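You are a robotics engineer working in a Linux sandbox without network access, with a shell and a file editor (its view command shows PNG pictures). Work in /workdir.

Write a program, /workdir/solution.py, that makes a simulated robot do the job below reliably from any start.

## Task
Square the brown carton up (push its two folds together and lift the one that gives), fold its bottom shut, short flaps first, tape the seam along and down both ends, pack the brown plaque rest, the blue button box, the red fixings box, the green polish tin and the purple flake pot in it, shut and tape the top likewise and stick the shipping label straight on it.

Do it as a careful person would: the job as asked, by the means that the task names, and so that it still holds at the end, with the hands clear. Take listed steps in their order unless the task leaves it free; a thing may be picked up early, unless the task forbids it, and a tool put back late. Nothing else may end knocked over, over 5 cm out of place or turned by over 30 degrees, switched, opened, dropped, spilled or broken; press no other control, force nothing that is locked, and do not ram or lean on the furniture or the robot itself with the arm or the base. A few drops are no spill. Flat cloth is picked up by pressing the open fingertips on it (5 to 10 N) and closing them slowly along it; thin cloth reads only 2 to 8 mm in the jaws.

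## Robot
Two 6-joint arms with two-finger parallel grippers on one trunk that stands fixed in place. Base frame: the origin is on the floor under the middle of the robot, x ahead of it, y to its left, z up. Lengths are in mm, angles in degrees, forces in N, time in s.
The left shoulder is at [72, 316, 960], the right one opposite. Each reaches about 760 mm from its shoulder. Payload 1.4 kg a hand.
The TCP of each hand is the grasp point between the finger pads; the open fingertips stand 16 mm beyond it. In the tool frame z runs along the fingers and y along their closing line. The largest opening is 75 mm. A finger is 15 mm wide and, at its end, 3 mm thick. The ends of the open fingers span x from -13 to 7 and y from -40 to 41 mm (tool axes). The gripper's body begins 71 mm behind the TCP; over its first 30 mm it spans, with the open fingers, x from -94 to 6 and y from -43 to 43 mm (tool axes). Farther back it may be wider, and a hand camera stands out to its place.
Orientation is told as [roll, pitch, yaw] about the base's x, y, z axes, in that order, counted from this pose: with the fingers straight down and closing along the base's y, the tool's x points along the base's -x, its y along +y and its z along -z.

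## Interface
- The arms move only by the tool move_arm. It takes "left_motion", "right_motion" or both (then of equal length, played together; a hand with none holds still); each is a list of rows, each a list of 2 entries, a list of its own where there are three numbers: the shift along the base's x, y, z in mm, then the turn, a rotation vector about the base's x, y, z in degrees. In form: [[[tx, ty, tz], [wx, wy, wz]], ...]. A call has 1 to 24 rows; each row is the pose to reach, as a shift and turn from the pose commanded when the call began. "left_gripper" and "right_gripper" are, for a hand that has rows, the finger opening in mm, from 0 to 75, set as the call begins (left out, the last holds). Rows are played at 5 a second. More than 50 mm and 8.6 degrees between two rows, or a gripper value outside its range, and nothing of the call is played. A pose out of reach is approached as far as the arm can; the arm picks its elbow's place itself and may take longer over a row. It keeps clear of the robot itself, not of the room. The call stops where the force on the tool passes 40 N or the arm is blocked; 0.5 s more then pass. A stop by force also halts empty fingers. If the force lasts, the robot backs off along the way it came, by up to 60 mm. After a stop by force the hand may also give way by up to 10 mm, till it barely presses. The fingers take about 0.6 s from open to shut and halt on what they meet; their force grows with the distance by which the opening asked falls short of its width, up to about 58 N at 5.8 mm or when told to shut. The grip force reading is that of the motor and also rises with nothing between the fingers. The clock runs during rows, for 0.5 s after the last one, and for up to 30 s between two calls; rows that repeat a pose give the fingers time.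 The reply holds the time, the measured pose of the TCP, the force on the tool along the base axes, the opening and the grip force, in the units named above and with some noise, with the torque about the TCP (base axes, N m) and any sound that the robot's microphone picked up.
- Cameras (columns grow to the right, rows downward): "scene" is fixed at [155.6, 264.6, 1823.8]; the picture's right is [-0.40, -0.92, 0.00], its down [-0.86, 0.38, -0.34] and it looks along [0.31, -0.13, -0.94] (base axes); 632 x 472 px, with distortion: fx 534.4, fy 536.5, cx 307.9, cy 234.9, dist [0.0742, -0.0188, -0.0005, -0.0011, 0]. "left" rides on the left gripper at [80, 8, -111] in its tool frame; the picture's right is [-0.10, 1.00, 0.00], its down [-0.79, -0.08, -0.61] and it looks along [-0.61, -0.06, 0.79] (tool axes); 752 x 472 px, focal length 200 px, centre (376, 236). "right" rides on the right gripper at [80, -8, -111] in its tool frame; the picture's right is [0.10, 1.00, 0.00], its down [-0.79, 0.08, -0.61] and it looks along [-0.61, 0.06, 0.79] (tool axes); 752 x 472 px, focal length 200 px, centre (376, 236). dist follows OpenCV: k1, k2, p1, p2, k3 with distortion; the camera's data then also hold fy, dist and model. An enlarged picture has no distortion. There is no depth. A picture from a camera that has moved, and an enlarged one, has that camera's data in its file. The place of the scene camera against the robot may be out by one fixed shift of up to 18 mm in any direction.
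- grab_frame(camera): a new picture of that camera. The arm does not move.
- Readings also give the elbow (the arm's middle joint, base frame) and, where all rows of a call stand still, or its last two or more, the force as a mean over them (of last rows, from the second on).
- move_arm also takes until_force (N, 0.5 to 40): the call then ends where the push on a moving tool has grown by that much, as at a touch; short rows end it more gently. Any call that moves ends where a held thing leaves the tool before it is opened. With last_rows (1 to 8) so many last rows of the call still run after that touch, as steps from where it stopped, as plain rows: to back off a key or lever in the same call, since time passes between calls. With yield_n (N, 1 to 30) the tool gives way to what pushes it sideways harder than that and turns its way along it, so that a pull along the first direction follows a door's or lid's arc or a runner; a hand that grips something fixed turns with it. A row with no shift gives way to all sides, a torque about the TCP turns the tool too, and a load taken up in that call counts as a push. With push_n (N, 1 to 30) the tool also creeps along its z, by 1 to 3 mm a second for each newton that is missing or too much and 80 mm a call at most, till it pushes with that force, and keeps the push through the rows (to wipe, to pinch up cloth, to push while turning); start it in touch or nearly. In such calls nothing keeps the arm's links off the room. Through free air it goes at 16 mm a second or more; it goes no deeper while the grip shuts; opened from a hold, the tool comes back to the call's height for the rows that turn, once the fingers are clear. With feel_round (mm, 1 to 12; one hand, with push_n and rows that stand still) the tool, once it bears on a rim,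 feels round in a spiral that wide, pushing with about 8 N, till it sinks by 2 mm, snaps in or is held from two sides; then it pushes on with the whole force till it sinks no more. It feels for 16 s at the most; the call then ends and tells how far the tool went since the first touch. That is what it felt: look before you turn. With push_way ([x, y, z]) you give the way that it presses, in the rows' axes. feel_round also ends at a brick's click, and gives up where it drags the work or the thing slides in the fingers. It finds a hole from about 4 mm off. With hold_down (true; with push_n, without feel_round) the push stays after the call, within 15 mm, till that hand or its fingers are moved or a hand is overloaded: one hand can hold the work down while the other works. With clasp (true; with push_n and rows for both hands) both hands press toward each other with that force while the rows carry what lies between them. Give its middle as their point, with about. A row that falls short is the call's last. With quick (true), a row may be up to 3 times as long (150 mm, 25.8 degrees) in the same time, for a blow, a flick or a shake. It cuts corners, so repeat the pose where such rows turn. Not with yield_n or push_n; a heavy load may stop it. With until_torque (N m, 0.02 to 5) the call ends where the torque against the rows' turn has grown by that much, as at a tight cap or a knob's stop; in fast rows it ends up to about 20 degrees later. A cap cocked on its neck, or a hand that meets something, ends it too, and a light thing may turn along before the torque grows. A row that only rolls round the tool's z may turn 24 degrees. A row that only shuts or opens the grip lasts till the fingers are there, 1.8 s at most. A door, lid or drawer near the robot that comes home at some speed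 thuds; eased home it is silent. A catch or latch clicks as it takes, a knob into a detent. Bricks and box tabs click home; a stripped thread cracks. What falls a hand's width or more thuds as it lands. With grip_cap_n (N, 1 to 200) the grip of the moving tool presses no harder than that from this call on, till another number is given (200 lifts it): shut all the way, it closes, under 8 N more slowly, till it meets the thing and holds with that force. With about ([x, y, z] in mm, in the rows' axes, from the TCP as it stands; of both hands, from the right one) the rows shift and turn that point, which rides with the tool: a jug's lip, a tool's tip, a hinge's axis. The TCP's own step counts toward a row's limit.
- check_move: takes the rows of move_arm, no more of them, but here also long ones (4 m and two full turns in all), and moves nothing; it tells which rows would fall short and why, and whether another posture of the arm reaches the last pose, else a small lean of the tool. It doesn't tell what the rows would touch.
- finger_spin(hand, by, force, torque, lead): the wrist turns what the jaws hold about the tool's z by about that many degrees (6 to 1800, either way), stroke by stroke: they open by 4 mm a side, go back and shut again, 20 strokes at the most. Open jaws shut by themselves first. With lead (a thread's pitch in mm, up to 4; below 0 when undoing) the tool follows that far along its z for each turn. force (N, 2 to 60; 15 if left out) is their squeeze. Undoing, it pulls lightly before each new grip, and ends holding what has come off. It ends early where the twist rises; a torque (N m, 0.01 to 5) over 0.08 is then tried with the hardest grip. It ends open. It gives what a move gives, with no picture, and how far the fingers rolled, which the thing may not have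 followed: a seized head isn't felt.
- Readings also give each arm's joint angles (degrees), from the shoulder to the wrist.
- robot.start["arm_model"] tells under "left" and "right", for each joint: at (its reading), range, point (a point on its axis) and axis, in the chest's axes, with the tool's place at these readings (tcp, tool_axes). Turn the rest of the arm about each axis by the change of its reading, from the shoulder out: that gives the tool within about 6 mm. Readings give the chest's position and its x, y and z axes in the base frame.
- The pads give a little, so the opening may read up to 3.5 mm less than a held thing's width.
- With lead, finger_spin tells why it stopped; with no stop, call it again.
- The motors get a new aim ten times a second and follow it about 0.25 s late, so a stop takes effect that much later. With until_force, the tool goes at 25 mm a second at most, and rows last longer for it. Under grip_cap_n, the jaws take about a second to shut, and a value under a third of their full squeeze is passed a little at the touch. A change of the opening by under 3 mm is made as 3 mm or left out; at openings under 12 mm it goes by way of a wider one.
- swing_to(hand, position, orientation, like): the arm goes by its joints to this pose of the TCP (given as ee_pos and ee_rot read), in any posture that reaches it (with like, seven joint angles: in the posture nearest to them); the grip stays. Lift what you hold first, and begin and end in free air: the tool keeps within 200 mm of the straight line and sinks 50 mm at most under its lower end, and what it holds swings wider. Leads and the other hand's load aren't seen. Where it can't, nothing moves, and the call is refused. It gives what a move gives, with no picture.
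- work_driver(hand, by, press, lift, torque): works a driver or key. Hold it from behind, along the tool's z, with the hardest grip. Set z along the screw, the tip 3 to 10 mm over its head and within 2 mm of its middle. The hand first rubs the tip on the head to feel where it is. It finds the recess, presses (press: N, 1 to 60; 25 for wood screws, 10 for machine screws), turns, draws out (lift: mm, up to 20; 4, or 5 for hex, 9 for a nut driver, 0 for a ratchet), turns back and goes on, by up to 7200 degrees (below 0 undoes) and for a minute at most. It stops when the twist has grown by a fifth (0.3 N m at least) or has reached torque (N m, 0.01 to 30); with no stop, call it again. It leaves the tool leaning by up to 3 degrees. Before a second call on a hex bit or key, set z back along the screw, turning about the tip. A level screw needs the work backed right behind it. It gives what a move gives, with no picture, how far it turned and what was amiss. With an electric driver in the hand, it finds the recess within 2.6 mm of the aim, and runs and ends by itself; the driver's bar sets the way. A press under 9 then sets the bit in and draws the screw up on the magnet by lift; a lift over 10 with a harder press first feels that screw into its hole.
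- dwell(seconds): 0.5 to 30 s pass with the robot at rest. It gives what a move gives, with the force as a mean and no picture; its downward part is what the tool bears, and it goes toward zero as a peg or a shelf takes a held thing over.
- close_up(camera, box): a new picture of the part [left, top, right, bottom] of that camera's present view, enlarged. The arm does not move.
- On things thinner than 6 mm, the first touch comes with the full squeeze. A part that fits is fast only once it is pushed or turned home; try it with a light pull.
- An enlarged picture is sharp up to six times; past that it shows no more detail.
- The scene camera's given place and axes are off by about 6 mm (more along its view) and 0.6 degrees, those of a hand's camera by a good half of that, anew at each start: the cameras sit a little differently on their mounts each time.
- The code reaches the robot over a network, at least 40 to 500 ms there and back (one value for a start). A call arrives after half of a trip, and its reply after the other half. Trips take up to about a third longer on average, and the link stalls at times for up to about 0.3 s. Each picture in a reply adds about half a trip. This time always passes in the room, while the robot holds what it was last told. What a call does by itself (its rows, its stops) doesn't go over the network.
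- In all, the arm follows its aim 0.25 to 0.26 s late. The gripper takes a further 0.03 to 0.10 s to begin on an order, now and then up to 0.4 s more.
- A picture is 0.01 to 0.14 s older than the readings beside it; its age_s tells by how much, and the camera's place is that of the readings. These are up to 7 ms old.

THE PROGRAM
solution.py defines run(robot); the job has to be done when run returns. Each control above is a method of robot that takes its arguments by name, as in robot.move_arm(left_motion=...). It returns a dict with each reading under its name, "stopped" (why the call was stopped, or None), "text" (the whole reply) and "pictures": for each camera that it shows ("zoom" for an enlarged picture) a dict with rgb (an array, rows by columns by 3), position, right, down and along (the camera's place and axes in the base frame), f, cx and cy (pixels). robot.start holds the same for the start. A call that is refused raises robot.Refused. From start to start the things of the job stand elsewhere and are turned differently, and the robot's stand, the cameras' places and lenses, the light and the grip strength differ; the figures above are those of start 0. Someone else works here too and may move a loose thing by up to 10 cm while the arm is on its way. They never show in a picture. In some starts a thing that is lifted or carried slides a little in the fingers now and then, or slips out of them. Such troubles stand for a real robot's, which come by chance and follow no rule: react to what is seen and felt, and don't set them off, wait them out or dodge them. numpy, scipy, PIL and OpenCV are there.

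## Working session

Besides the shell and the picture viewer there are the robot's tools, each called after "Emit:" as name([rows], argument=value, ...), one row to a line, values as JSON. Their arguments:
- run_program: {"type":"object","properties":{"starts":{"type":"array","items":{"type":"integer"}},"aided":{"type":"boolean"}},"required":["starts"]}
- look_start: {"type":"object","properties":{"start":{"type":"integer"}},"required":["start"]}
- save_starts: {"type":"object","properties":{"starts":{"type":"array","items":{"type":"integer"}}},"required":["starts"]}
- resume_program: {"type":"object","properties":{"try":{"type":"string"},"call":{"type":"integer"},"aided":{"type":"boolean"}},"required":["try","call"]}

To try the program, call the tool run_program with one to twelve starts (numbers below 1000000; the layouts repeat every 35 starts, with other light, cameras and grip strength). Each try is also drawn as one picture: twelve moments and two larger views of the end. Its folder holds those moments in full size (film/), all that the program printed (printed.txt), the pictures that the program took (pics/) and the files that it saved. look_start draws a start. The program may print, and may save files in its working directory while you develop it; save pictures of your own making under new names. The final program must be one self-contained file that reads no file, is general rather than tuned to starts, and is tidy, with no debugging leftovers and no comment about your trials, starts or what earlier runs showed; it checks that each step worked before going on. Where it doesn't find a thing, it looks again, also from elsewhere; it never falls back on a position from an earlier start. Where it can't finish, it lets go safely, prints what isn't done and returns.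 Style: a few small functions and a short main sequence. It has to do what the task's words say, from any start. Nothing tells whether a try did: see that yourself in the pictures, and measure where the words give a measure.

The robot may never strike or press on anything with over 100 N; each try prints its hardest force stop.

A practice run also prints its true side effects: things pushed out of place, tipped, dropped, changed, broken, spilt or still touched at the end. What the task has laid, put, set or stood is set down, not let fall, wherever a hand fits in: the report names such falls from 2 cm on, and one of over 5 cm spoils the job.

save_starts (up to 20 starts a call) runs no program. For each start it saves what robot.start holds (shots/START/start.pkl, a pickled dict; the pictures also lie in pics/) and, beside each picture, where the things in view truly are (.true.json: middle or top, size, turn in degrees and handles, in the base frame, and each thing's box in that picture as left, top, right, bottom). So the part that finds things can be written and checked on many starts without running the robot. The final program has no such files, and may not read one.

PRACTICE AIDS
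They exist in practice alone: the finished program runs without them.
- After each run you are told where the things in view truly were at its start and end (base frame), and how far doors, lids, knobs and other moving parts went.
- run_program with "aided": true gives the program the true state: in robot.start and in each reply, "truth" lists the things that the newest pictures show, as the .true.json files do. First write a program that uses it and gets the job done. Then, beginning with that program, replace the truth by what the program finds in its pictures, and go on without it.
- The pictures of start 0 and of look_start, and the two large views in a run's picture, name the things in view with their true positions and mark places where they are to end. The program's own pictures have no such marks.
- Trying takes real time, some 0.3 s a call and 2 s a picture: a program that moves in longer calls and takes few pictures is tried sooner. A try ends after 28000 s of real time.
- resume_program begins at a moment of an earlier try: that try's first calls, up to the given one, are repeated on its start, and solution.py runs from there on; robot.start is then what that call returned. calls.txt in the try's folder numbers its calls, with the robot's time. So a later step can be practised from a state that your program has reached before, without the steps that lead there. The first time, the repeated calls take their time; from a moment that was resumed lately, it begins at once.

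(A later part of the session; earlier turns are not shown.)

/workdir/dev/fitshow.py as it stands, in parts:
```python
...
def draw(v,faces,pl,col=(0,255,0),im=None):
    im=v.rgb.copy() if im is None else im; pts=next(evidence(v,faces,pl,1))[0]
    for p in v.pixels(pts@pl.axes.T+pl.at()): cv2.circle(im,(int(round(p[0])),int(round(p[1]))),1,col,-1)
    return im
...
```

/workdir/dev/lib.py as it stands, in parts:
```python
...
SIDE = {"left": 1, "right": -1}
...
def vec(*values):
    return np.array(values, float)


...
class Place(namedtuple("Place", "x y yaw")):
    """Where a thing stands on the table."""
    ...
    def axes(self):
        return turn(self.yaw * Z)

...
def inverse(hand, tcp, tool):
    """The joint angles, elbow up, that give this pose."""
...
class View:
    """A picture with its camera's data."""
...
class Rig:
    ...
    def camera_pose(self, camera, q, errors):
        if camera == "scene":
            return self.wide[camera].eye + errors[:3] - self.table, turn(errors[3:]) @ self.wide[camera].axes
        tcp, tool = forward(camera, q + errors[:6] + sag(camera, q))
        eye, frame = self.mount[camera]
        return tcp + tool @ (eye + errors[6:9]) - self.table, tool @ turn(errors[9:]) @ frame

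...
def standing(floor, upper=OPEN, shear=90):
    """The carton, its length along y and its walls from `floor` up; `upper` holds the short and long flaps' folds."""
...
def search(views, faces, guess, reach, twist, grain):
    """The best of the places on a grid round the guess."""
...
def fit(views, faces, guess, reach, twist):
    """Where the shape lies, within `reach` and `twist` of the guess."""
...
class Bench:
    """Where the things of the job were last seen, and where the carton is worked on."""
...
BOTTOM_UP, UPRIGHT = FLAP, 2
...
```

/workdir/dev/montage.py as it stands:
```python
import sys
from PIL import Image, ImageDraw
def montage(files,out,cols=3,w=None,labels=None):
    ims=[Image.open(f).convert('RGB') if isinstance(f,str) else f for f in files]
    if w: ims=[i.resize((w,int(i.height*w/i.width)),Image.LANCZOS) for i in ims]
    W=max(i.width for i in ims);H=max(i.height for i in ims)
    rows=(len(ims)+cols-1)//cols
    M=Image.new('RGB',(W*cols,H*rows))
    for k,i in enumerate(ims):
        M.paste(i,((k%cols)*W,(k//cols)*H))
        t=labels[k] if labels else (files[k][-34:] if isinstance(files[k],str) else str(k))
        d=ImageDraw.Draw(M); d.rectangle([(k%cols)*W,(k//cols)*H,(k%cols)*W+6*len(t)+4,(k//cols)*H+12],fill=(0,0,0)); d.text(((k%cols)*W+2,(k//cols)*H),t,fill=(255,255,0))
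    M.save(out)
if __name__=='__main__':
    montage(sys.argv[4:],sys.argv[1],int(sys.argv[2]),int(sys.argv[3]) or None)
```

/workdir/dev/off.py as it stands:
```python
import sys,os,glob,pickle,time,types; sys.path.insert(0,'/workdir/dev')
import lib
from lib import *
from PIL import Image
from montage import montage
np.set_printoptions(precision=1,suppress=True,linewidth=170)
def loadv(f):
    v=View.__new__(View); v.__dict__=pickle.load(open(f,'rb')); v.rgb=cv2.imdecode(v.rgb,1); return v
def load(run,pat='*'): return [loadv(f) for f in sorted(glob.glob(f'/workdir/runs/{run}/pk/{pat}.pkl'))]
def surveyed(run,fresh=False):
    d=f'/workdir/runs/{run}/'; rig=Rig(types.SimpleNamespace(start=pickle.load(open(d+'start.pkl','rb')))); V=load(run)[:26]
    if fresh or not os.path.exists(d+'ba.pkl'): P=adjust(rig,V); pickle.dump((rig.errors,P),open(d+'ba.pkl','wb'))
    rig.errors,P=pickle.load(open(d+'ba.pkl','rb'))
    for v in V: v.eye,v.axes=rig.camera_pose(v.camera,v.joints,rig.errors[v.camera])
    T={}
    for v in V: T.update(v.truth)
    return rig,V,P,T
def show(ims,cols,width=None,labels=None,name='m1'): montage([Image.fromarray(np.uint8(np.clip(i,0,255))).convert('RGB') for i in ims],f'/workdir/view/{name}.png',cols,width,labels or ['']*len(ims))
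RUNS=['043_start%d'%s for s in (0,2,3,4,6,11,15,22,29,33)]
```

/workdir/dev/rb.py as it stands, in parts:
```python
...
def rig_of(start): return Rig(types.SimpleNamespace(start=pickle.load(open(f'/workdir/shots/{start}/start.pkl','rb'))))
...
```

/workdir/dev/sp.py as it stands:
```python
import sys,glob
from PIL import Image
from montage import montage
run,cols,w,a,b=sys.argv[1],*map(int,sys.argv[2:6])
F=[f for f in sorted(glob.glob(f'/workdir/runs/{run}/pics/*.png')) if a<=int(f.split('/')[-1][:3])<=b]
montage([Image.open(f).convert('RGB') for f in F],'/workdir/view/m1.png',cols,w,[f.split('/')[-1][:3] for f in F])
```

```bash
cd /workdir; cat dev/src/4_steps.py
```

```text
# ---------------------------------------------------------------- the bench

AHEAD, ON_THE_LEFT, ON_THE_RIGHT = Place(450, 0, 0), Place(480, 400, 0), Place(470, -380, 0)


class Bench:
    """Where the things of the job were last seen, and where the carton is worked on."""

    def __init__(self, rig, views):
        def find(name, faces, region, reach, twist):
            for view in views:
                view.eye, view.axes = rig.camera_pose(view.camera, view.joints, rig.errors[view.camera])
            place, score, _ = fit([overhead(views, faces[0][0][0, 2])], faces, region, reach, twist)
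            if score < FAINT:
                raise Failed(f"the {name} is not to be seen")
            return place

        points = adjust(rig, views)
        self.carton = find("carton", FLAT_CARTON, AHEAD, 200, 40)
        x, y, z = self.carton.local(points).T
        rig.table = rig.table + (np.median(z[(abs(x) < 130) & (abs(y) < 200)]) - FLAT_HEIGHT) * Z
        self.board = find("packing board", PACKING_BOARD, ON_THE_RIGHT, 200, 20)
        self.gun = find("tape gun", GUN, self.board, 200, 40)
        self.label = find("label", label_shape(LABEL_HEIGHT), self.board, 150, 15)
        self.items = {item: find(item.name, item.shape(), ON_THE_LEFT, 320, item.twist) for item in ITEMS}
        among_items = Place(*np.mean(list(self.items.values()), 0)[:2], self.items[ITEMS[0]].yaw)
        self.order = find("order board", ORDER_BOARD, among_items, 40, 5)
        x, y, z = points.T
        free_to = np.percentile(np.r_[x[(x > 540) & (abs(y + 30) < 110) & (z > 40)], 900], 5)
        self.plan(find("table's edge", TABLE_EDGE, AHEAD.moved(-150), 140, 6).x, free_to)

    def plan(self, table_edge, free_to):
        """Picks the carton's places, between the table's edge and whatever stands at the back."""
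        edge = max(self.board.at(-170, 140)[1], self.board.at(170, 140)[1], self.gun.at(*ROLL)[1] + 52)
        goods = np.concatenate([rim(item.shape(), place) for item, place in self.items.items()])
        self.obstacles = np.r_[goods, rim(ORDER_BOARD, self.order), rim(PACKING_BOARD, self.board), rim(GUN, self.gun),
                               rim(TABLE_EDGE, Place(free_to - 15, 0, 0))]
        self.spot = Place(max(table_edge + 100, 415), max(edge + 220, min(goods[:, 1].min() - 240, 0)), 0)
        self.taping = Place(max(np.clip(free_to - 190, 425, 445), table_edge + 70), max(edge + 120, -45), -81)
        self.packing = self.spot._replace(x=min(self.spot.x, self.taping.x - 10))
        self.turning = self.spot._replace(y=max(self.spot.y, edge + 258))
        self.flat = max((Place(x, y, 0) for x in np.arange(max(table_edge + 60, 290), 530, 10)
                         for y in edge + np.arange(200, 270, 3)), key=self.ease_of_opening)

    def ease_of_opening(self, flat):
        """Room for the flat carton and for a finger beside each fold, less a little for lying off the spot."""
        x, y, z = flat.local(self.obstacles).T
        carton = np.maximum(abs(x) - 130, abs(y) - 200)
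        fingers = np.max([abs(y) - np.where(y > 0, 214 + z, 220 + .3 * z), -12 - x, x - 8 - z], axis=0)
        return min(carton.min(), fingers.min(), 14) - abs(vec(*flat) - self.spot) @ (.08, .02, .5)


def take_stock(rig):
    """Calibrates the arms and finds the things, if need be with more pictures from elsewhere."""
    views = survey(rig)
    with suppress(Failed):
        return Bench(rig, views)
    return Bench(rig, views + survey(rig, .6))


def see_carton(rig, bench, shapes, guess=None):
    """Finds the carton anew and tells which of the shapes it has."""
    stand_back(rig, bench.spot.y)
    state, bench.carton = locate(rig, "carton", shapes, guess or bench.carton)
    return state


# ---------------------------------------------------------------- squaring up

def finger(hand, lean, yaw=0):
    """Fingers that lean in from the hand's own side."""
    return pointing(yaw, 0, -SIDE[hand] * lean)


def drag_flat(rig, start, goal):
    """Sets two fingertips on the flat carton and drags it, aiming beyond the goal as the soft arms lag."""
    def press(hand, place, height, force=0):
        return place.aim((0, 130 * SIDE[hand], height), pointing(-place.yaw, 4), -force * Z).shifted(-at_touch[hand])

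    at_touch = dict.fromkeys(SIDE, ZERO)
    rig.both(press, [(start, 130), (start, 25)], grip=0)
    rig.both(press, [(start, 5)], step=8, rest=1)
    at_touch = {hand: rig.lag(hand) for hand in SIDE}
    beyond = Place(*(goal.at() + 16 * unit(goal.at() - start.at()))[:2], goal.yaw)
    rig.both(press, [(start, 5, 3), (beyond, 5, 3), (beyond, 5, 3), (goal, 12)], step=10)
    rig.both(press, [(goal, 130)])


def left_fold(base, shear, force=0):
    """The left finger as a stop beside the left fold, with the walls opened by `shear`."""
    y, z = np.interp(shear, (45, 75, 110), (122, 117, 135)), np.interp(shear, (45, 75), (1, 30))
    return base.aim((0, y, z), finger("left", np.interp(shear, (70, 110), (28, 50))), -force * Y)


def prise(rig, base):
    """Pushes the two folds together and lifts the right one as it gives. `base` is the wall on the table."""
    def at_fold(hand, shear, force=0, away=0, up=0):
        along, out = vec(0, -cos(shear), sin(shear)), vec(0, -sin(shear), -cos(shear))
        fold, share = WIDTH * along - LENGTH / 2 * Y, np.interp(shear, (30, 90), (0, 1))
        point = fold + (1 - share) * vec(0, -5, -6) + share * (6 * out - 16 * along + 3 * Z)
        aim = base.aim(point, finger("right", np.interp(shear, (20, 90), (0, 15))), force * unit(122 * Y - fold))
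        aim = aim if hand == "right" else left_fold(base, min(shear, 52), force)
        return aim.shifted(vec(0, SIDE[hand] * away, felt_table[hand] + up))

    felt_table = dict.fromkeys(SIDE, 0)
    rig.both(at_fold, [(2, 0, 11, 120), (2, 0, 11, 30)], grip=0)
    rig.both(at_fold, [(2, 0, 11, -8)], step=8, rest=1)
    felt_table = {hand: min(rig.where(hand)[2] - 1, 5) for hand in SIDE}
    touch, squeeze = [(2, 0, 11), *np.linspace((2, 0), (3.5, 10), 5)], [*np.linspace((4, 13), (6, 24), 5), (8, 25)]
    for stages, least_span in ((touch, 393), (squeeze, 380)):
        rig.both(at_fold, stages, step=12)
        if rig.span() < least_span:
            raise Stopped("a finger has missed its fold")
    rig.both(at_fold, [(12, 22), (20, 14), (30, 9), (45, 6), (60, 5), (75, 4)], step=20)
    rig.both(at_fold, [(60,), (45,), (30,), (20,), (15, 0, 15, 10), (15, 0, 15, 110)])


def overbend(rig, base, shear, goal, seconds):
    """Takes the raised fold between the fingers and bends the walls past square, so that they spring back to it."""
    def top_fold(place, angle, push=0, press=0, away=0):
        y = np.interp(angle, (60, 90, 110), (42, 31, 24)) - LENGTH / 2 - WIDTH * cos(angle)
        axes = finger("right", np.interp(angle, (110, 150), (30, 0)))
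        return place.aim((0, y - away, WIDTH * sin(angle) + 7 + away), axes, push * Y - press * Z, TIP + 20 * Y)

    stop, start = left_fold(base, shear), top_fold(base, shear)
    rig.grip("right", 40)
    rig.move([stop.shifted(vec(0, y, z)) for y, z in ((40, 150), (12, 10), (0, 0))],
             [start.shifted(vec(0, -y, z)) for y, z in ((70, 70), (22, 25), (18, 0), (0, 0))])
    stages = [(base, angle) for angle in (45, 60, 75) if angle > shear] + [(goal, angle) for angle in (90, 100, 110)]
    rig.move([left_fold(place, angle, 3) for place, angle in stages],
             [top_fold(place, angle, 3, np.interp(angle, (90, 110), (3, 10))) for place, angle in stages], step=25)
    rig.move(rig.shifted("left", vec(0, 40, 20), vec(0, 90, 60), vec(0, 170, 130)), [top_fold(goal, 115, 0, 8)])
    rig.move(right=[top_fold(goal, 125, 0, 4), top_fold(goal, 135, 0, 4)], step=8)
    rig.wait(seconds)
    release = (120, 0), (110, 0), (100, 0), (90, 8), (80, 15), (75, 50)
    rig.move(right=[top_fold(goal, angle, away=away) for angle, away in release], step=20)


SHEARS = {shear: lying(standing(FLAP, shear=shear), FLAP + DEPTH / 2, shear)
          for shear in (10, *range(18, 30, 3), *range(34, 110, 8))}
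SHEARS[2] = [(corners - WIDTH / 2 * Y, None) for corners, _ in FLAT_CARTON]


def square_up(rig, bench):
    """Drags, prises or overbends the carton, as its looks call for, till it stands square."""
    guess, most = bench.carton.moved(y=WIDTH / 2), 2
    for attempt in range(10):
        shear = see_carton(rig, bench, {shear: faces for shear, faces in SHEARS.items() if shear <= most}, guess)
        guess, flat = bench.carton, bench.carton.moved(y=-WIDTH / 2)
        if shear > 80:
            return
        with rig.backing_off():
            if shear > 10:
                guess, most = bench.spot._replace(x=np.clip(bench.spot.x, flat.x - 40, flat.x + 40)), 110
                overbend(rig, bench.carton, shear, guess, 5 if shear < 50 else 12)
            elif bench.ease_of_opening(flat) > bench.ease_of_opening(bench.flat) - 3 - 3 * attempt:
                most = 42
                prise(rig, bench.carton)
            else:
                guess = bench.flat.moved(y=WIDTH / 2)
                drag_flat(rig, flat, bench.flat)
    raise Failed("the carton does not stay square")


# ---------------------------------------------------------------- moving the carton

BOTTOM_UP, UPRIGHT = FLAP, 2


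def tip_forward(rig, start, hold, goal, set_down):
    """Clasps the short walls at `hold` (x, z), gives the carton a quarter turn and stands it on the goal."""
    def clasp(hand, place, point, pitch, force=8, away=0, spread=60):
        s = SIDE[hand]
        return place.aim((point[0], s * (LENGTH / 2 + CARD + away), point[1]), pointing(90 * s, -spread, s * pitch),
                         -s * force * Y, TIP_EDGE)

    # A low hold leaves the last degrees to the table, so that the hands stay above what lies beside the carton.
    short = np.interp(set_down[1], (100, 130), (18, 0))
    touch = set_down + (hold[1] * (cos(short) - 1) - set_down[1] * sin(short), hold[1] * sin(short))
    last, spread = 22 - short, 60 - short / 2
    rig.grip("left", 52)
    rig.grip("right", 0)
    rig.both(clasp, [(start, (hold[0], 205), -50, 0, 60, 40), (start, hold + (0, 8), -68, 0, 20, 40)])
    rig.both(clasp, [(start, hold, -68, 0), (start, hold, -68)], step=15, rest=2)
    rig.both(clasp, [(start, hold + (0, 40), -68), (goal, (0, 205), -53), (goal, (touch[0], 205), -23),
                     (goal, touch + (0, 30), last)], step=25)
    rig.both(clasp, [(goal, touch, last), (goal, set_down, last, 5, 0, spread)], step=10, rest=2)
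    rig.both(clasp, [(goal, set_down, last, 0, 0, spread), (goal, set_down + (0, 10), last, 0, 10, 35)], step=15)
    rig.both(clasp, [(goal, set_down + (0, 80), 10, 0, 55, 45)])


def slide(rig, floor, half, way):
    """Pinches two opposite walls, `half` from the middle, and leads the carton along the way."""
    def pinch(hand, place, force=0, away=0, up=0):
        s = SIDE[hand]
        aim = place.aim((0, s * (half + CARD + away), max(92, floor + 35) + up), DOWN, -s * force * Y)
        return aim._replace(axes=finger(hand, 55 - up / 4, .8 * place.yaw + 10 * s))

    rig.both(pinch, [(way[0], 0, 50, 60), (way[0], 0, 20)], grip=0)
    rig.both(pinch, [(way[0],)] + [(place, 5) for place in way] + [(way[-1],)], step=18)
    rig.both(pinch, [(way[-1], 0, 20), (way[-1], 0, 50, 60)])


def bring(rig, bench, floor, faces, goal):
    """Slides and turns the standing carton to the goal, an eighth of a turn at a time, allowing for its lag."""
    for attempt in range(9):
        start = bench.carton
        if start.near(goal, 12 + attempt, 3.5 + attempt / 2):
            return
        sense = np.sign(goal.yaw - start.yaw)
        error = goal.yaw - start.yaw + 1.5 * sense
        first = wrap(start.yaw + 14 * sense, 90) - 14 * sense
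        last = np.clip(first + error, -45, 45)
        pivot = bench.packing if abs(error) > 12 else start
        end = goal if last == first + error else pivot
        way = [Place(*p) for p in np.linspace((start.x, pivot.y, first), (*pivot[:2], last), 5)]
        breadth = LENGTH if abs(wrap(start.yaw - first, 180)) < 45 else WIDTH
        with rig.backing_off():
            slide(rig, floor, breadth / 2, [start._replace(yaw=first), *way, end._replace(yaw=last)])
        see_carton(rig, bench, {0: faces}, end._replace(yaw=start.yaw + last - first))
    raise Failed("the carton cannot be slid into place")


def turn_over(rig, bench, before, after, hold, set_down):
    for _ in range(3):
        with rig.backing_off():
            tip_forward(rig, bench.carton, vec(*hold), bench.turning, vec(*set_down))
        if see_carton(rig, bench, {False: before, True: after}, bench.turning):
            return
    raise Failed("the carton cannot be turned over")


def stand_bottom_up(rig, bench):
    turn_over(rig, bench, SHEARS[90], standing(BOTTOM_UP), (0, 138), (50, 136))


def stand_upright(rig, bench):
    on_its_side = lying(standing(UPRIGHT), UPRIGHT + DEPTH / 2)
    bring(rig, bench, BOTTOM_UP, taped(BOTTOM_UP), bench.turning)
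    turn_over(rig, bench, taped(BOTTOM_UP), on_its_side, (-15, 143), (8, 103))
    turn_over(rig, bench, on_its_side, standing(UPRIGHT), (-40, 138), (50, 95))


# ---------------------------------------------------------------- flaps and tape

def at_flap(hand, place, hinge, axes, angle, force, away, radius=57):
    """On the outside of the hand's own flap, folded by this angle; `hinge` is the crease's half span and height."""
    inward = -SIDE[hand] * Y
    along, out = inward * sin(angle) + Z * cos(angle), Z * sin(angle) - inward * cos(angle)
    point = hinge[1] * Z - hinge[0] * inward + radius * along + (CARD + away) * out
    return place._replace(yaw=wrap(place.yaw, 90)).aim(point, axes, -force * out, TIP_EDGE)


def fold_short_flaps(rig, bench, floor):
    """Bends both short flaps far in, so that they spring back to about level."""
    def flap(hand, angle, force=0, away=0):
        axes = pointing(-90 * SIDE[hand], np.interp(angle, (0, 90, 135, 160), (60, 45, 30, 10)))
        return at_flap(hand, bench.carton, (LENGTH / 2, floor + DEPTH), axes, angle, force, away)

    for _ in range(3):
        with rig.backing_off():
            rig.both(flap, [(-20, 0, 50), (-20, 0, 10)], grip=0)
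            rig.both(flap, [(0,), (22, 2), (45, 3), (68, 3), (90, 3), (110, 3), (130, 3), (150, 3)], step=20)
            rig.wait(22)
            rig.both(flap, [(110,), (85,), (70, 0, 30), (30, 0, 70)])
        if see_carton(rig, bench, {angle: standing(floor, (angle, 0)) for angle in (0, 50, 72, 79, 82, 85, 88)}) > 75:
            return
    raise Failed("the short flaps do not stay folded")


def holding(seam, top, y=-8, up=0, force=11, against=0):
    """The left finger, laid across the shut flaps."""
    return seam.aim((-10, y, top + 2 + up), finger("left", 58, 5), vec(against, 0, -force))


def fold_long_flaps(rig, bench, floor):
    """Shuts both long flaps and leaves the left finger on the seam."""
    def flap(hand, angle, force=0, away=0):
        axes = finger(hand, 58, 12 * SIDE[hand])
        return at_flap(hand, bench.carton, (WIDTH / 2, floor + DEPTH + 2), axes, angle, force, away)

    seam, top = bench.carton.moved(yaw=90), floor + DEPTH + 4
    rig.both(flap, [(0, 0, 60), (0, 0, 15)], grip=0)
    rig.both(flap, [(0,), (22, 3)], step=20)
    for force in range(9, 26, 4):
        rig.both(flap, [(28, force)], rest=6)
        if rig.span() < 113:
            break
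    else:
        raise Stopped("the long flaps jam on the short ones")
    rig.both(flap, [(50, 4), (68, 3), (90, 6)], step=20)
    rig.wait(8)
    rig.move([holding(seam, top, 25, 8, 0), holding(seam, top, -8, 8, 0), holding(seam, top)], step=12)
    rig.move(right=rig.shifted("right", vec(0, -15, 30), vec(0, -80, 70)) + [watching("right", seam.y)], rest=1)


GUN_GRIP, GUN_HAND = vec(-55, -18, 0), pointing(0, 14)
GUN_MIDDLE, ROLLER = (vec((35, -5, 0), (142, -47, 0)) - GUN_GRIP) @ GUN_HAND


def gun_level(bench, place):
    return 0 if bench.board.covers(place.moved(ROLL[0], GUN_GRIP[1]), 340, 280) else -BOARD


def at_gun(bench, place, up=0):
    """The hand over the handle. Beside the board it leans away from the carton."""
    lean = turn(np.interp(bench.board.local(place.at(*GUN_GRIP))[1], (170, 240), (0, 10)) * X)
    point = place.at(*GUN_GRIP) + (gun_level(bench, place) + GUN_HEIGHT) * Z
    return Aim(point + up * lean[:, 2], lean @ place.axes @ GUN_HAND, at=ZERO)


def handle_edges(rig):
    """The edges in that part of the right hand's picture where the gripped handle is."""
    return rig.look("right").edges[12:138, 312:488]


def approach_gun(rig, bench, place, shape):
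    """Brings the open hand over the gun's handle, on its board or on the table, and gives the gun's place."""
    def shape_at(place):
        return [(corners + gun_level(bench, place) * Z, colour) for corners, colour in shape]

    for _ in range(3):
        place = home_in(rig, "right", 55, "tape gun", shape_at, lambda seen: at_gun(bench, seen, 170), place, twist=30)
        rig.move(right=[at_gun(bench, place, 65)], rest=1)
        if still_there(rig, "right", shape_at(place), place):
            break
    return place


def grip_gun(rig, bench, place):
    rig.move(right=[at_gun(bench, place)], step=20, rest=1)
    if not rig.take("right", Load(at_gun(bench, bench.gun), 22, 3.2, GUN_MIDDLE)):
        raise Stopped("the fingers have missed the tape gun")


def lift_gun(rig):
    rig.move(right=rig.shifted("right", 10 * Z, 200 * Z), step=30, rest=2)


def at_roller(place, x, z, slope, force=ZERO):
    """The gun upright over the place's x axis, its roller at (x, z) and its nose down by `slope`."""
    return place.aim((x, 0, z), turn(90 * X) @ turn(-slope * Z) @ GUN_HAND, force, ROLLER)


def beside(seam, top):
    return at_roller(seam.moved(0, -170, -20), 110, top + 45, 48)


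def take_gun(rig, bench, ready):
    """Brings the gun to the ready pose. If it swivels in the fingers, it is laid down and taken anew."""
    def sits_firmly():
        return cv2.matchTemplate(handle_edges(rig), seated, cv2.TM_CCORR).max() > .38 * (seated ** 2).sum()

    place = bench.gun = approach_gun(rig, bench, bench.gun, GUN)
    for _ in range(5):
        grip_gun(rig, bench, place)
        seated = handle_edges(rig)[3:-3, 3:-3]
        lift_gun(rig)
        if sits_firmly():
            rig.swing(right=ready)
            if sits_firmly():
                return
        rig.put_back("right")
        place = approach_gun(rig, bench, bench.gun, GUN)
    raise Failed("the tape gun does not sit firmly in the fingers")


def pick_up_gun(rig, bench):
    """Looks for the gun that has slipped out and lifts it. Tells whether it is the wrong way up."""
    shapes = {False: GUN, True: UPTURNED_GUN}
    rig.swing(grip=55, rest=2, left=watching("left"), right=bench.gun.aim((-110, 0, 370), pointing(0, 25)))
    upturned, place = locate(rig, "tape gun", shapes, bench.gun, ["right"], 220, 90)
    grip_gun(rig, bench, approach_gun(rig, bench, place, shapes[upturned]))
    lift_gun(rig)
    return upturned


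def turn_gun_over(rig):
    """The left hand takes the end of the handle and rolls the gun over, and the right one grips it anew."""
    def across(away=0):
        return Aim(meeting, slant @ GUN_HAND, at=away * Z)

    def from_behind(roll, away=0):
        return Aim(meeting, slant @ pointing(0, 90) @ turn(roll * Z), at=vec(-3, 0, 50 + away))

    meeting, slant = vec(495, -125, 430), turn(-64 * Z) @ turn(15 * Y) @ turn(70 * X)
    rig.swing(right=across())
    rig.swing(grip=70, left=from_behind(0, 100))
    rig.move([from_behind(0)], step=15, rest=1)
    rig.grip("left", 0)
    if rig.width("left") < 15:
        raise Stopped("the left hand has missed the tape gun")
    rig.move(right=[across()] * 4 + [across(80)], grip=60)
    rig.move([from_behind(-90), from_behind(-180)], rest=2)
    rig.move(right=[across(away).shifted(-rig.lag("left")) for away in (80, 0)], step=15, rest=1)
    if not rig.take("right", rig.load["right"]):
        raise Stopped("the right hand has missed the tape gun")
    rig.move([from_behind(-180)] * 4 + [from_behind(-180, 100)], grip=70)


def lay_gun_down(rig, bench):
    """Lays the gun in its place. If it has slipped out, it is picked up and set right first."""
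    upturned = False
    for _ in range(5):
        with rig.backing_off():
            if "right" in rig.load and not rig.holds("right"):
                upturned = pick_up_gun(rig, bench)
            if upturned:
                turn_gun_over(rig)
                upturned = False
            rig.put_back("right")
            return
    raise Failed("the tape gun cannot be laid back")


def run_tape(rig, seam, top):
    """Rolls a strip up the far wall, along the seam and down the near wall. Tells whether it sounded whole."""
    def roller(x, z, *more):
        droop = np.interp(x, (-140, 100), (top / 22, 0))
        return at_roller(seam.moved(y=-droop), x, top + z, *more)

    def roll(held_at, stages, step):
        rig.move([holding(seam, top, held_at, against=-stage[3][0] if stage[3:] else 0) for stage in stages],
                 [roller(*stage) for stage in stages], step=step)
        if np.linalg.norm(rig.lag("right")) > 35:
            raise Stopped("the tape gun has caught on the carton")

    wall = LENGTH / 2 + 15
    rig.move(right=[roller(wall + 20, 40, 60)])
    roll(-8, [(wall + 17, -58, 82)], 15)
    rig.listen()
    roll(-8, [(wall, -58, 82, -7 * X)] * 3 + [(wall, 0, 77, -7 * X)], 5)
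    began = rig.listen().endswith("rip")
    roll(-8, [(wall + 3, 0, 75), (wall + 3, 24, 62), (102, 24, 55), (96, 12, 55, -7 * Z), (50, 12, 52, -8 * Z)], 9)
    rig.move([holding(seam, top, y, 25, 0) for y in (-3, 50)] + [holding(seam, top, 50)], step=15)
    # The roller trails its aim, and the strip snaps at the corner unless it is pressed on almost to the edge.
    edge = LENGTH / 2 - 16 + np.clip(-rig.lag("right") @ seam.axes[:, 0], 8, 20)
    hop = (-edge, 18, 45), (-wall - 5, 18, 40), (-wall - 5, -14, 36)
    roll(50, [(40, 12, 52, -9 * Z), (-edge, 12, 45, -9 * Z), *hop], 10)
    roll(50, [(-wall, -14, 36, 9 * X), (-wall, -30, 36, 9 * X)], 5)
    whole = began and "snap" not in rig.listen()
    roll(50, [(-wall, -60, 35, 9 * X), (-wall, -60, 49, 8 * X), (-wall, -60, 60, 8 * X)], 5)
    roll(50, [(-wall - 22, -60, 60), (-wall - 22, 30, 55)], 15)
    rig.move(right=[roller(-80, 45, 50), beside(seam, top)])
    rig.move(rig.shifted("left", vec(0, 10, 40), vec(0, 100, 80)))
    return whole


def is_taped(rig, seam, top):
    """Whether tape, warmer in colour than the card, lies on both sides of the whole seam and down the near wall."""
    def least_contrast(misfit):
        rgb = sample(view.rgb, view.pixels(points + misfit * seam.axes[:, 1])) + 1.0
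        warmth = np.log(rgb[..., 0] / rgb[..., 2]).reshape(len(points), 4, -1).mean(2)
        return (warmth[:, :2].min(1) - warmth[:, 2:].mean(1)).min()

    middles = [seam.at(x, 0, top) for x in range(-110, 111, 10)]
    middles += [seam.at(-LENGTH / 2 - CARD, 0, top - z) for z in (14, 24, 34)]
    points = np.array(middles)[:, None] + np.r_[-12:-3, 4:13, -60:-51, 52:61][:, None] * seam.axes[:, 1]
    view = rig.look("right", points.reshape(-1, 3))
    return max(map(least_contrast, (-8, 0, 8))) > .06


def shut_and_tape(rig, bench, floor):
    """Shuts the upper end, short flaps first, and tapes it till a whole strip is heard and seen."""
    fold_short_flaps(rig, bench, floor)
    held = {angle: standing(floor, (90 if angle else 86, angle)) for angle in (0, 50, 90)}
    free = {**held, 78: standing(floor, (90, 78)), 90: taped(floor)}
    fold, top = 0, floor + DEPTH + 4
    for _ in range(6):
        bring(rig, bench, floor, free[fold], bench.taping)
        whole = False
        with rig.backing_off():
            fold_long_flaps(rig, bench, floor)
            shapes = held if fold < 78 else {90: free[90]}
            fold, bench.carton = locate(rig, "carton", shapes, bench.carton, ["scene", "right"])
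            if fold != 90:
                raise Stopped("a long flap has sprung up")
            seam = bench.carton.moved(yaw=90)
            take_gun(rig, bench, beside(seam, top))
            whole = run_tape(rig, seam, top)
        lay_gun_down(rig, bench)
        fold = see_carton(rig, bench, {90: free[90]} if whole else free)
        if whole and is_taped(rig, bench.carton.moved(yaw=90), top):
            return
    raise Failed("no whole strip of tape stays on the seam")


def shut_bottom(rig, bench):
    # With all its flaps open the carton shears easily, so it is slid only if it has to be.
    if not bench.carton.near(bench.turning, 40, 10):
        bring(rig, bench, BOTTOM_UP, standing(BOTTOM_UP), bench.turning)
    shut_and_tape(rig, bench, BOTTOM_UP)


def shut_top(rig, bench):
    bring(rig, bench, UPRIGHT, SPREAD[-40], bench.packing)
    shut_and_tape(rig, bench, UPRIGHT)
```

Emit:
save_starts(starts=[199])

```text
shots/199: start.pkl, pics/000_scene.true.json, pics/000_right.true.json, pics/000_left.true.json
```

```bash
cd /workdir/dev; python sp.py 105_start199 3 520 231 255; cat fitshow.py; time python rb.py 105_start199 199 | tail -3
```

```text
"""fitshow.py RUN N [N...]: views of a fit with the winning shape drawn; prints all states' scores"""
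from off import *
def loadfit(run,n):
    ns,shapes,guess,reach,twist,st,pl,sc,name=pickle.load(open(f'/workdir/runs/{run}/pk/{n:03d}.fit','rb'))
    return [load(run,'%03d_*'%k)[0] for k in ns],shapes,Place(*guess),reach,twist,st,Place(*pl),sc,name
def draw(v,faces,pl,col=(0,255,0),im=None):
    im=v.rgb.copy() if im is None else im; pts=next(evidence(v,faces,pl,1))[0]
    for p in v.pixels(pts@pl.axes.T+pl.at()): cv2.circle(im,(int(round(p[0])),int(round(p[1]))),1,col,-1)
    return im
if __name__=='__main__':
    ims=[]
    for a in sys.argv[1:]:
        if not a.isdigit(): run=a; continue
        V,shapes,guess,reach,twist,st,pl,sc,name=loadfit(run,int(a))
        print(run,a,name,[(s,vec(*p).round().tolist(),round(float(k),2),int(u)) for s,f in shapes.items() for p,k,u in [fit(V,f,guess,reach,twist)]])
        ims+=[draw(v,shapes[st],pl) for v in V]
    show(ims,len(V),500)
{'left': array([-0.8,  0.3, -0. ,  0.8, -1.4, -1.3,  3.1, -0.9, -4.3, -0. ,  0.2,  0. ]), 'right': array([ 0.1,  0.2, -0. , -0.2, -0.9, -0.2,  1.9, -3.4, -5.4, -0.3,  0. ,  0.1]), 'scene': array([13. , -7.6, 12.1,  0. ,  0.8,  0.5])} [  0.    0.  734.1] Place(x=415, y=np.float64(-67.02193796221121), yaw=0) Place(x=np.float64(656.5975042373925), y=np.float64(324.10793963111246), yaw=np.float64(-2.742863249004746)) [Place(x=np.float64(633.0434782608695), y=np.float64(196.0536763533371), yaw=np.float64(-1.839453852349207)), Place(x=np.float64(692.3803743961353), y=np.float64(430.6746980676329), yaw=np.float64(-3.0510814346705253)), Place(x=np.float64(607.3951690821256), y=np.float64(352.81129227053134), yaw=np.float64(-1.1966175791798008)), Place(x=np.float64(682.409963768116), y=np.float64(270.00386473429955), yaw=np.float64(0.0)), Place(x=np.float64(710.2360507246377), y=np.float64(341.07602657004827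), yaw=np.float64(0.0))]
real	0m36.166s
user	0m43.838s
sys	0m2.110s
```

View /workdir/view/m1.png

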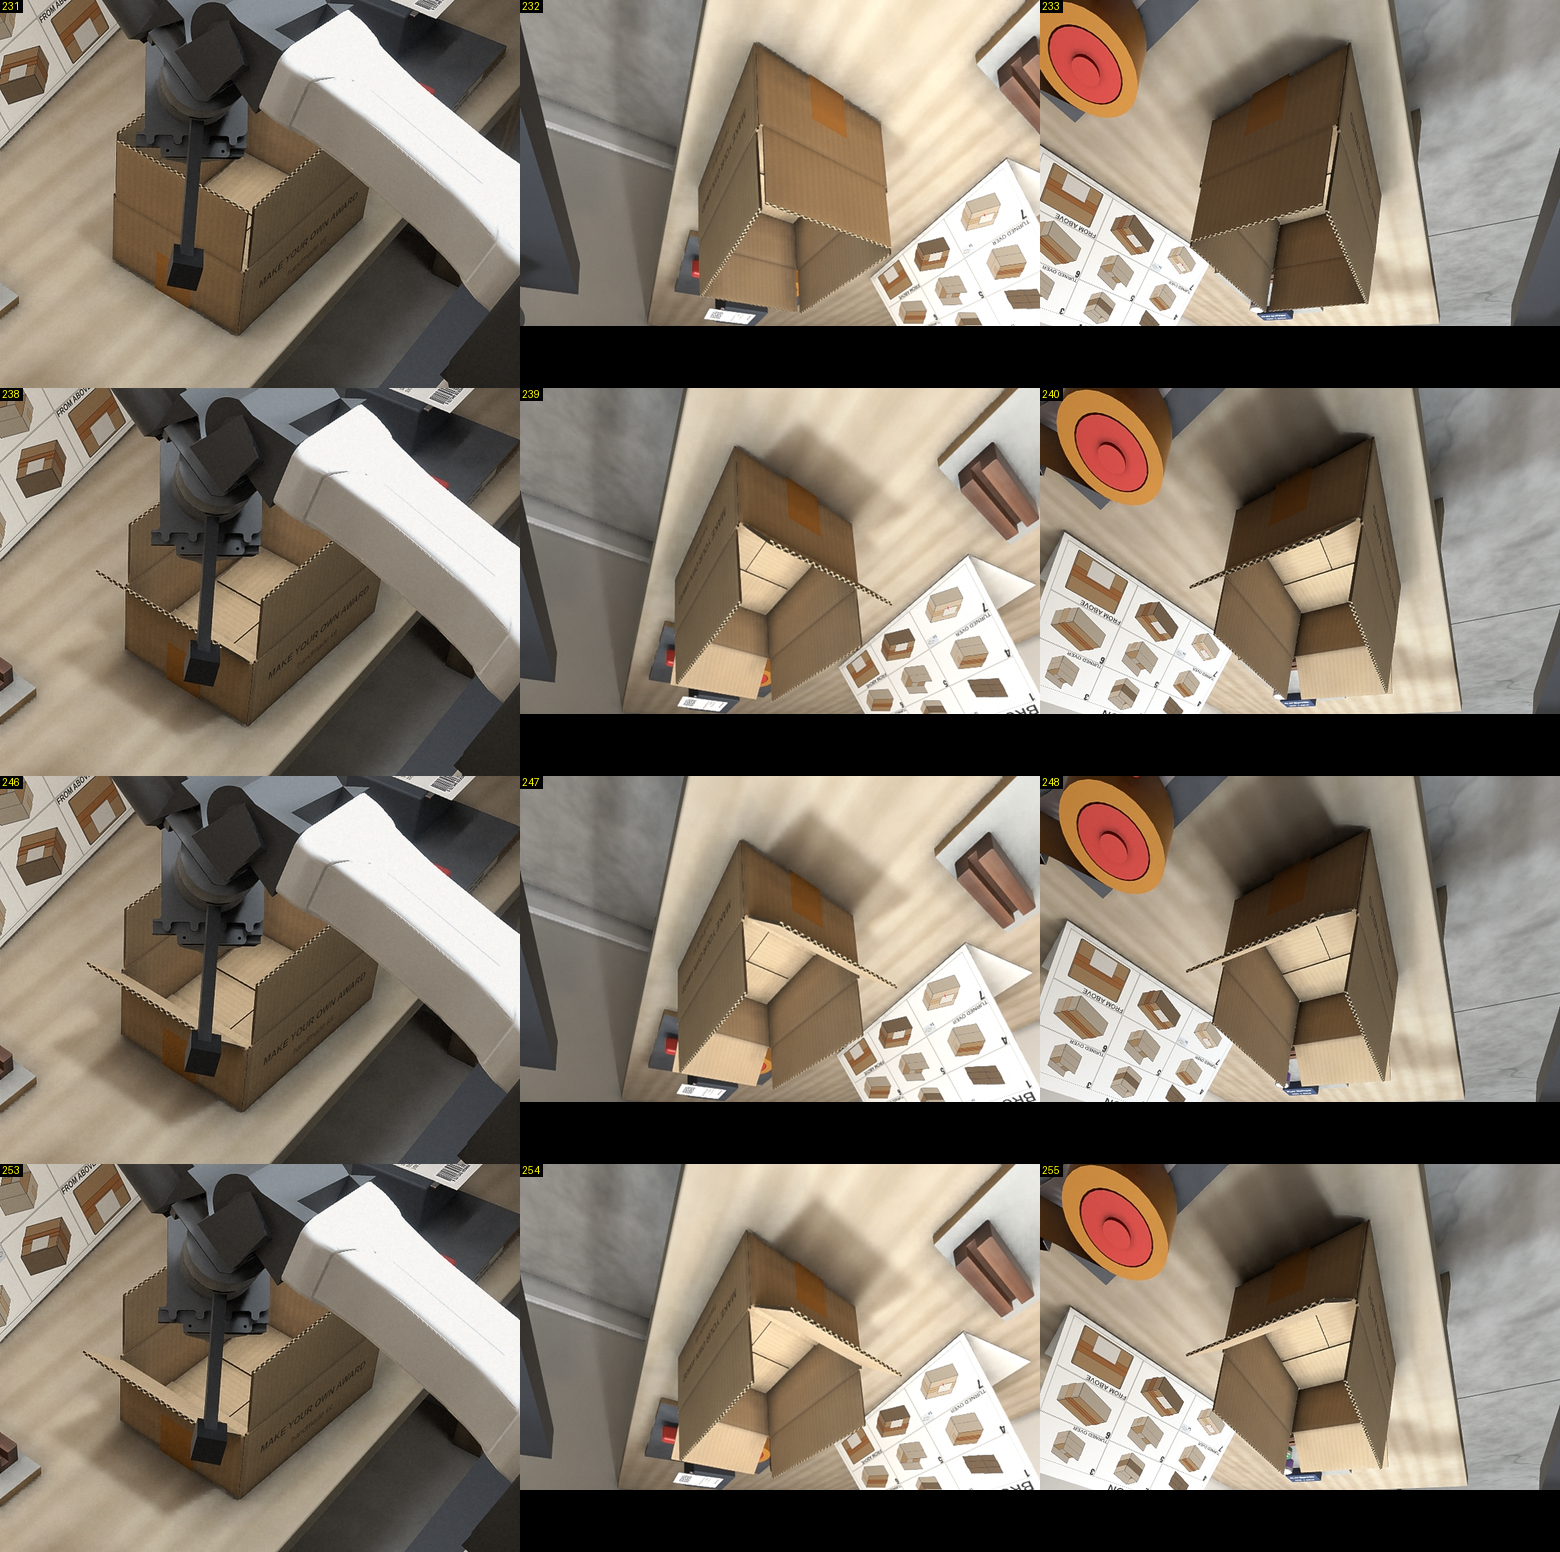

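```bash
cd /workdir/dev; cat > a199.py <<'E'
from rb import *
from fitshow import draw
import json
RUN='105_start199'
def state():
    d,b,items,reply=pickle.load(open(f'/workdir/runs/{RUN}/state_1.pkl','rb'))
    rig=rig_of(199); rig.errors=d['errors']; rig.table=d['table']
    bench=Bench.__new__(Bench); bench.__dict__={k:Place(*v) for k,v in b.items()}
    return rig,bench
def pic(rig,n,cam):
    f=glob.glob(f'/workdir/runs/{RUN}/pics/{n:03d}*.png')[0]
    j=json.load(open(f[:-3]+'json')); j['rgb']=np.array(Image.open(f).convert('RGB')); v=View(cam,j); v.n=n
    if cam in SIDE:
        e,fr=rig.mount[cam]; tool=v.axes@fr.T; v.joints=inverse(cam,v.eye-tool@e,tool); v.opening=0
    v.eye,v.axes=rig.camera_pose(cam,v.joints,rig.errors[cam]); return v
if __name__=='__main__':
    rig,bench=state(); ims=[]
    for n in (231,238,246,253):
        V=[pic(rig,n+i,c) for i,c in enumerate(('scene','left','right'))]
        R={a:fit(V,standing(UPRIGHT,(a,0)),bench.packing,115,15) for a in (0,-30,-35,-40,-45,-50)}
        print(n,[(a,vec(*p).round(1).tolist(),round(float(s),2),int(m)) for a,(p,s,m) in R.items()])
        a=max(R,key=lambda a:R[a].merit)
        ims+=[draw(v,standing(UPRIGHT,(a,0)),R[a].place) for v in V]
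    show(ims,3,520)
E
time python a199.py; grep -n "def show" -A8 lib.py off.py | head -20
```

```text
231 [(0, [422.4, -64.2, -2.5], 0.71, 1563), (-30, [422.5, -64.2, -2.5], 0.59, 905), (-35, [422.4, -64.3, -2.5], 0.6, 923), (-40, [422.4, -63.7, -2.5], 0.63, 1014), (-45, [422.4, -63.8, -2.5], 0.62, 1001), (-50, [422.4, -63.9, -2.5], 0.59, 864)]
238 [(0, [425.8, -62.7, -3.3], 0.68, 1368), (-30, [426.4, -62.1, -3.4], 0.62, 1261), (-35, [425.8, -62.3, -3.4], 0.65, 1385), (-40, [425.9, -62.4, -3.4], 0.69, 1387), (-45, [425.9, -61.9, -3.3], 0.64, 1241), (-50, [426.0, -62.0, -3.3], 0.59, 1007)]
246 [(0, [433.1, -63.3, -3.3], 0.6, 1337), (-30, [431.8, -62.1, -3.7], 0.59, 1118), (-35, [431.3, -62.3, -3.7], 0.62, 1190), (-40, [431.3, -62.4, -3.6], 0.65, 1219), (-45, [431.4, -62.5, -3.6], 0.68, 1394), (-50, [431.5, -62.0, -3.5], 0.6, 1085)]
253 [(0, [438.7, -61.2, -4.7], 0.63, 1350), (-30, [439.2, -62.4, -4.8], 0.62, 1048), (-35, [439.3, -62.3, -4.8], 0.65, 1114), (-40, [438.7, -61.8, -4.8], 0.66, 1195), (-45, [438.2, -62.2, -4.8], 0.68, 1373), (-50, [438.3, -62.2, -4.8], 0.65, 1371)]
lib.py:206:    def shows(self, pixels):
lib.py-207-        """Which pixels lie in the picture and are not hidden by the camera's own hand."""
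lib.py-208-        u, v = pixels[..., 0], pixels[..., 1]
lib.py-209-        shown = (u >= 1) & (v >= 1) & (u <= self.size[0] - 2) & (v <= self.size[1] - 2)
lib.py-210-        if self.camera in SIDE:
lib.py-211-            x, y = abs(u - self.centre[0]) / self.focal[0] - self.opening / 290, (v - self.centre[1]) / self.focal[1]
lib.py-212-            shown &= (y < -.15) | (x > .17 + .7 * y) | (x < -.02) & (y < .33)
lib.py-213-        return shown
lib.py-214-
--
lib.py:1469:def shows_inside(rig, bench, item):
lib.py-1470-    """Whether the thing is seen in the carton, below where the hand let it go."""
lib.py-1471-    shapes, tilt = ways_to_lie(item, 2 * CARD), BERTHS[item.name][2]
lib.py-1472-    with suppress(Failed):
lib.py-1473-        rig.move(rig.shifted("left", 150 * sin(tilt) * Y), rest=1)
lib.py-1474-        bench.items[item] = locate(rig, item.name, shapes, bench.items[item], ["left"], 60, 90)[1]
lib.py-1475-        return bench.carton.covers(bench.items[item], WIDTH, LENGTH)
lib.py-1476-    return False
lib.py-1477-
--
real	0m21.043s
user	0m22.133s
sys	0m0.537s
```

```bash
cd /workdir/dev; cat > a199b.py <<'E'
from a199 import *
rig,bench=state(); ims=[]
V=[pic(rig,238+i,c) for i,c in enumerate(('scene','left','right'))]
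for a in (0,-40):
    r=fit(V,standing(UPRIGHT,(a,0)),bench.packing,115,15)
    ims+=[draw(v,standing(UPRIGHT,(a,0)),r.place) for v in V]
    print(a,[int(search([v],standing(UPRIGHT,(a,0)),r.place,4,1,.7).merit) for v in V])
show(ims,3,620)
E
python a199b.py; cat off.py | head -30; ls ../runs | sed 's/_start.*//' | uniq -c | tail -22; ls ../runs/09*/pk -d | head -30
```

```text
0 [202, 422, 690]
-40 [163, 535, 860]
import sys,os,glob,pickle,time,types; sys.path.insert(0,'/workdir/dev')
import lib
from lib import *
from PIL import Image
from montage import montage
np.set_printoptions(precision=1,suppress=True,linewidth=170)
def loadv(f):
    v=View.__new__(View); v.__dict__=pickle.load(open(f,'rb')); v.rgb=cv2.imdecode(v.rgb,1); return v
def load(run,pat='*'): return [loadv(f) for f in sorted(glob.glob(f'/workdir/runs/{run}/pk/{pat}.pkl'))]
def surveyed(run,fresh=False):
    d=f'/workdir/runs/{run}/'; rig=Rig(types.SimpleNamespace(start=pickle.load(open(d+'start.pkl','rb')))); V=load(run)[:26]
    if fresh or not os.path.exists(d+'ba.pkl'): P=adjust(rig,V); pickle.dump((rig.errors,P),open(d+'ba.pkl','wb'))
    rig.errors,P=pickle.load(open(d+'ba.pkl','rb'))
    for v in V: v.eye,v.axes=rig.camera_pose(v.camera,v.joints,rig.errors[v.camera])
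    T={}
    for v in V: T.update(v.truth)
    return rig,V,P,T
def show(ims,cols,width=None,labels=None,name='m1'): montage([Image.fromarray(np.uint8(np.clip(i,0,255))).convert('RGB') for i in ims],f'/workdir/view/{name}.png',cols,width,labels or ['']*len(ims))
RUNS=['043_start%d'%s for s in (0,2,3,4,6,11,15,22,29,33)]
      1 081
      1 082
      1 083
      1 084
      1 085
     12 086
     12 087
      1 088
      1 089
     12 090
     12 091
     12 092
      1 093
     12 094
      1 095
     12 096
      1 098
     12 099
     12 100
     12 102
      1 104
     12 105
../runs/091_start80/pk
../runs/091_start83/pk
../runs/091_start84/pk
../runs/091_start85/pk
../runs/091_start86/pk
../runs/091_start87/pk
../runs/091_start88/pk
../runs/091_start89/pk
../runs/091_start90/pk
../runs/091_start91/pk
../runs/091_start92/pk
../runs/091_start93/pk
../runs/093_start104/pk
../runs/094_start109/pk
../runs/094_start112/pk
../runs/094_start115/pk
../runs/094_start116/pk
../runs/094_start119/pk
../runs/094_start124/pk
../runs/094_start131/pk
../runs/094_start132/pk
../runs/094_start137/pk
../runs/094_start138/pk
../runs/094_start139/pk
../runs/094_start140/pk
../runs/095_start115/pk
../runs/098_start148/pk
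../runs/099_start158/pk
../runs/099_start159/pk
../runs/099_start160/pk
```

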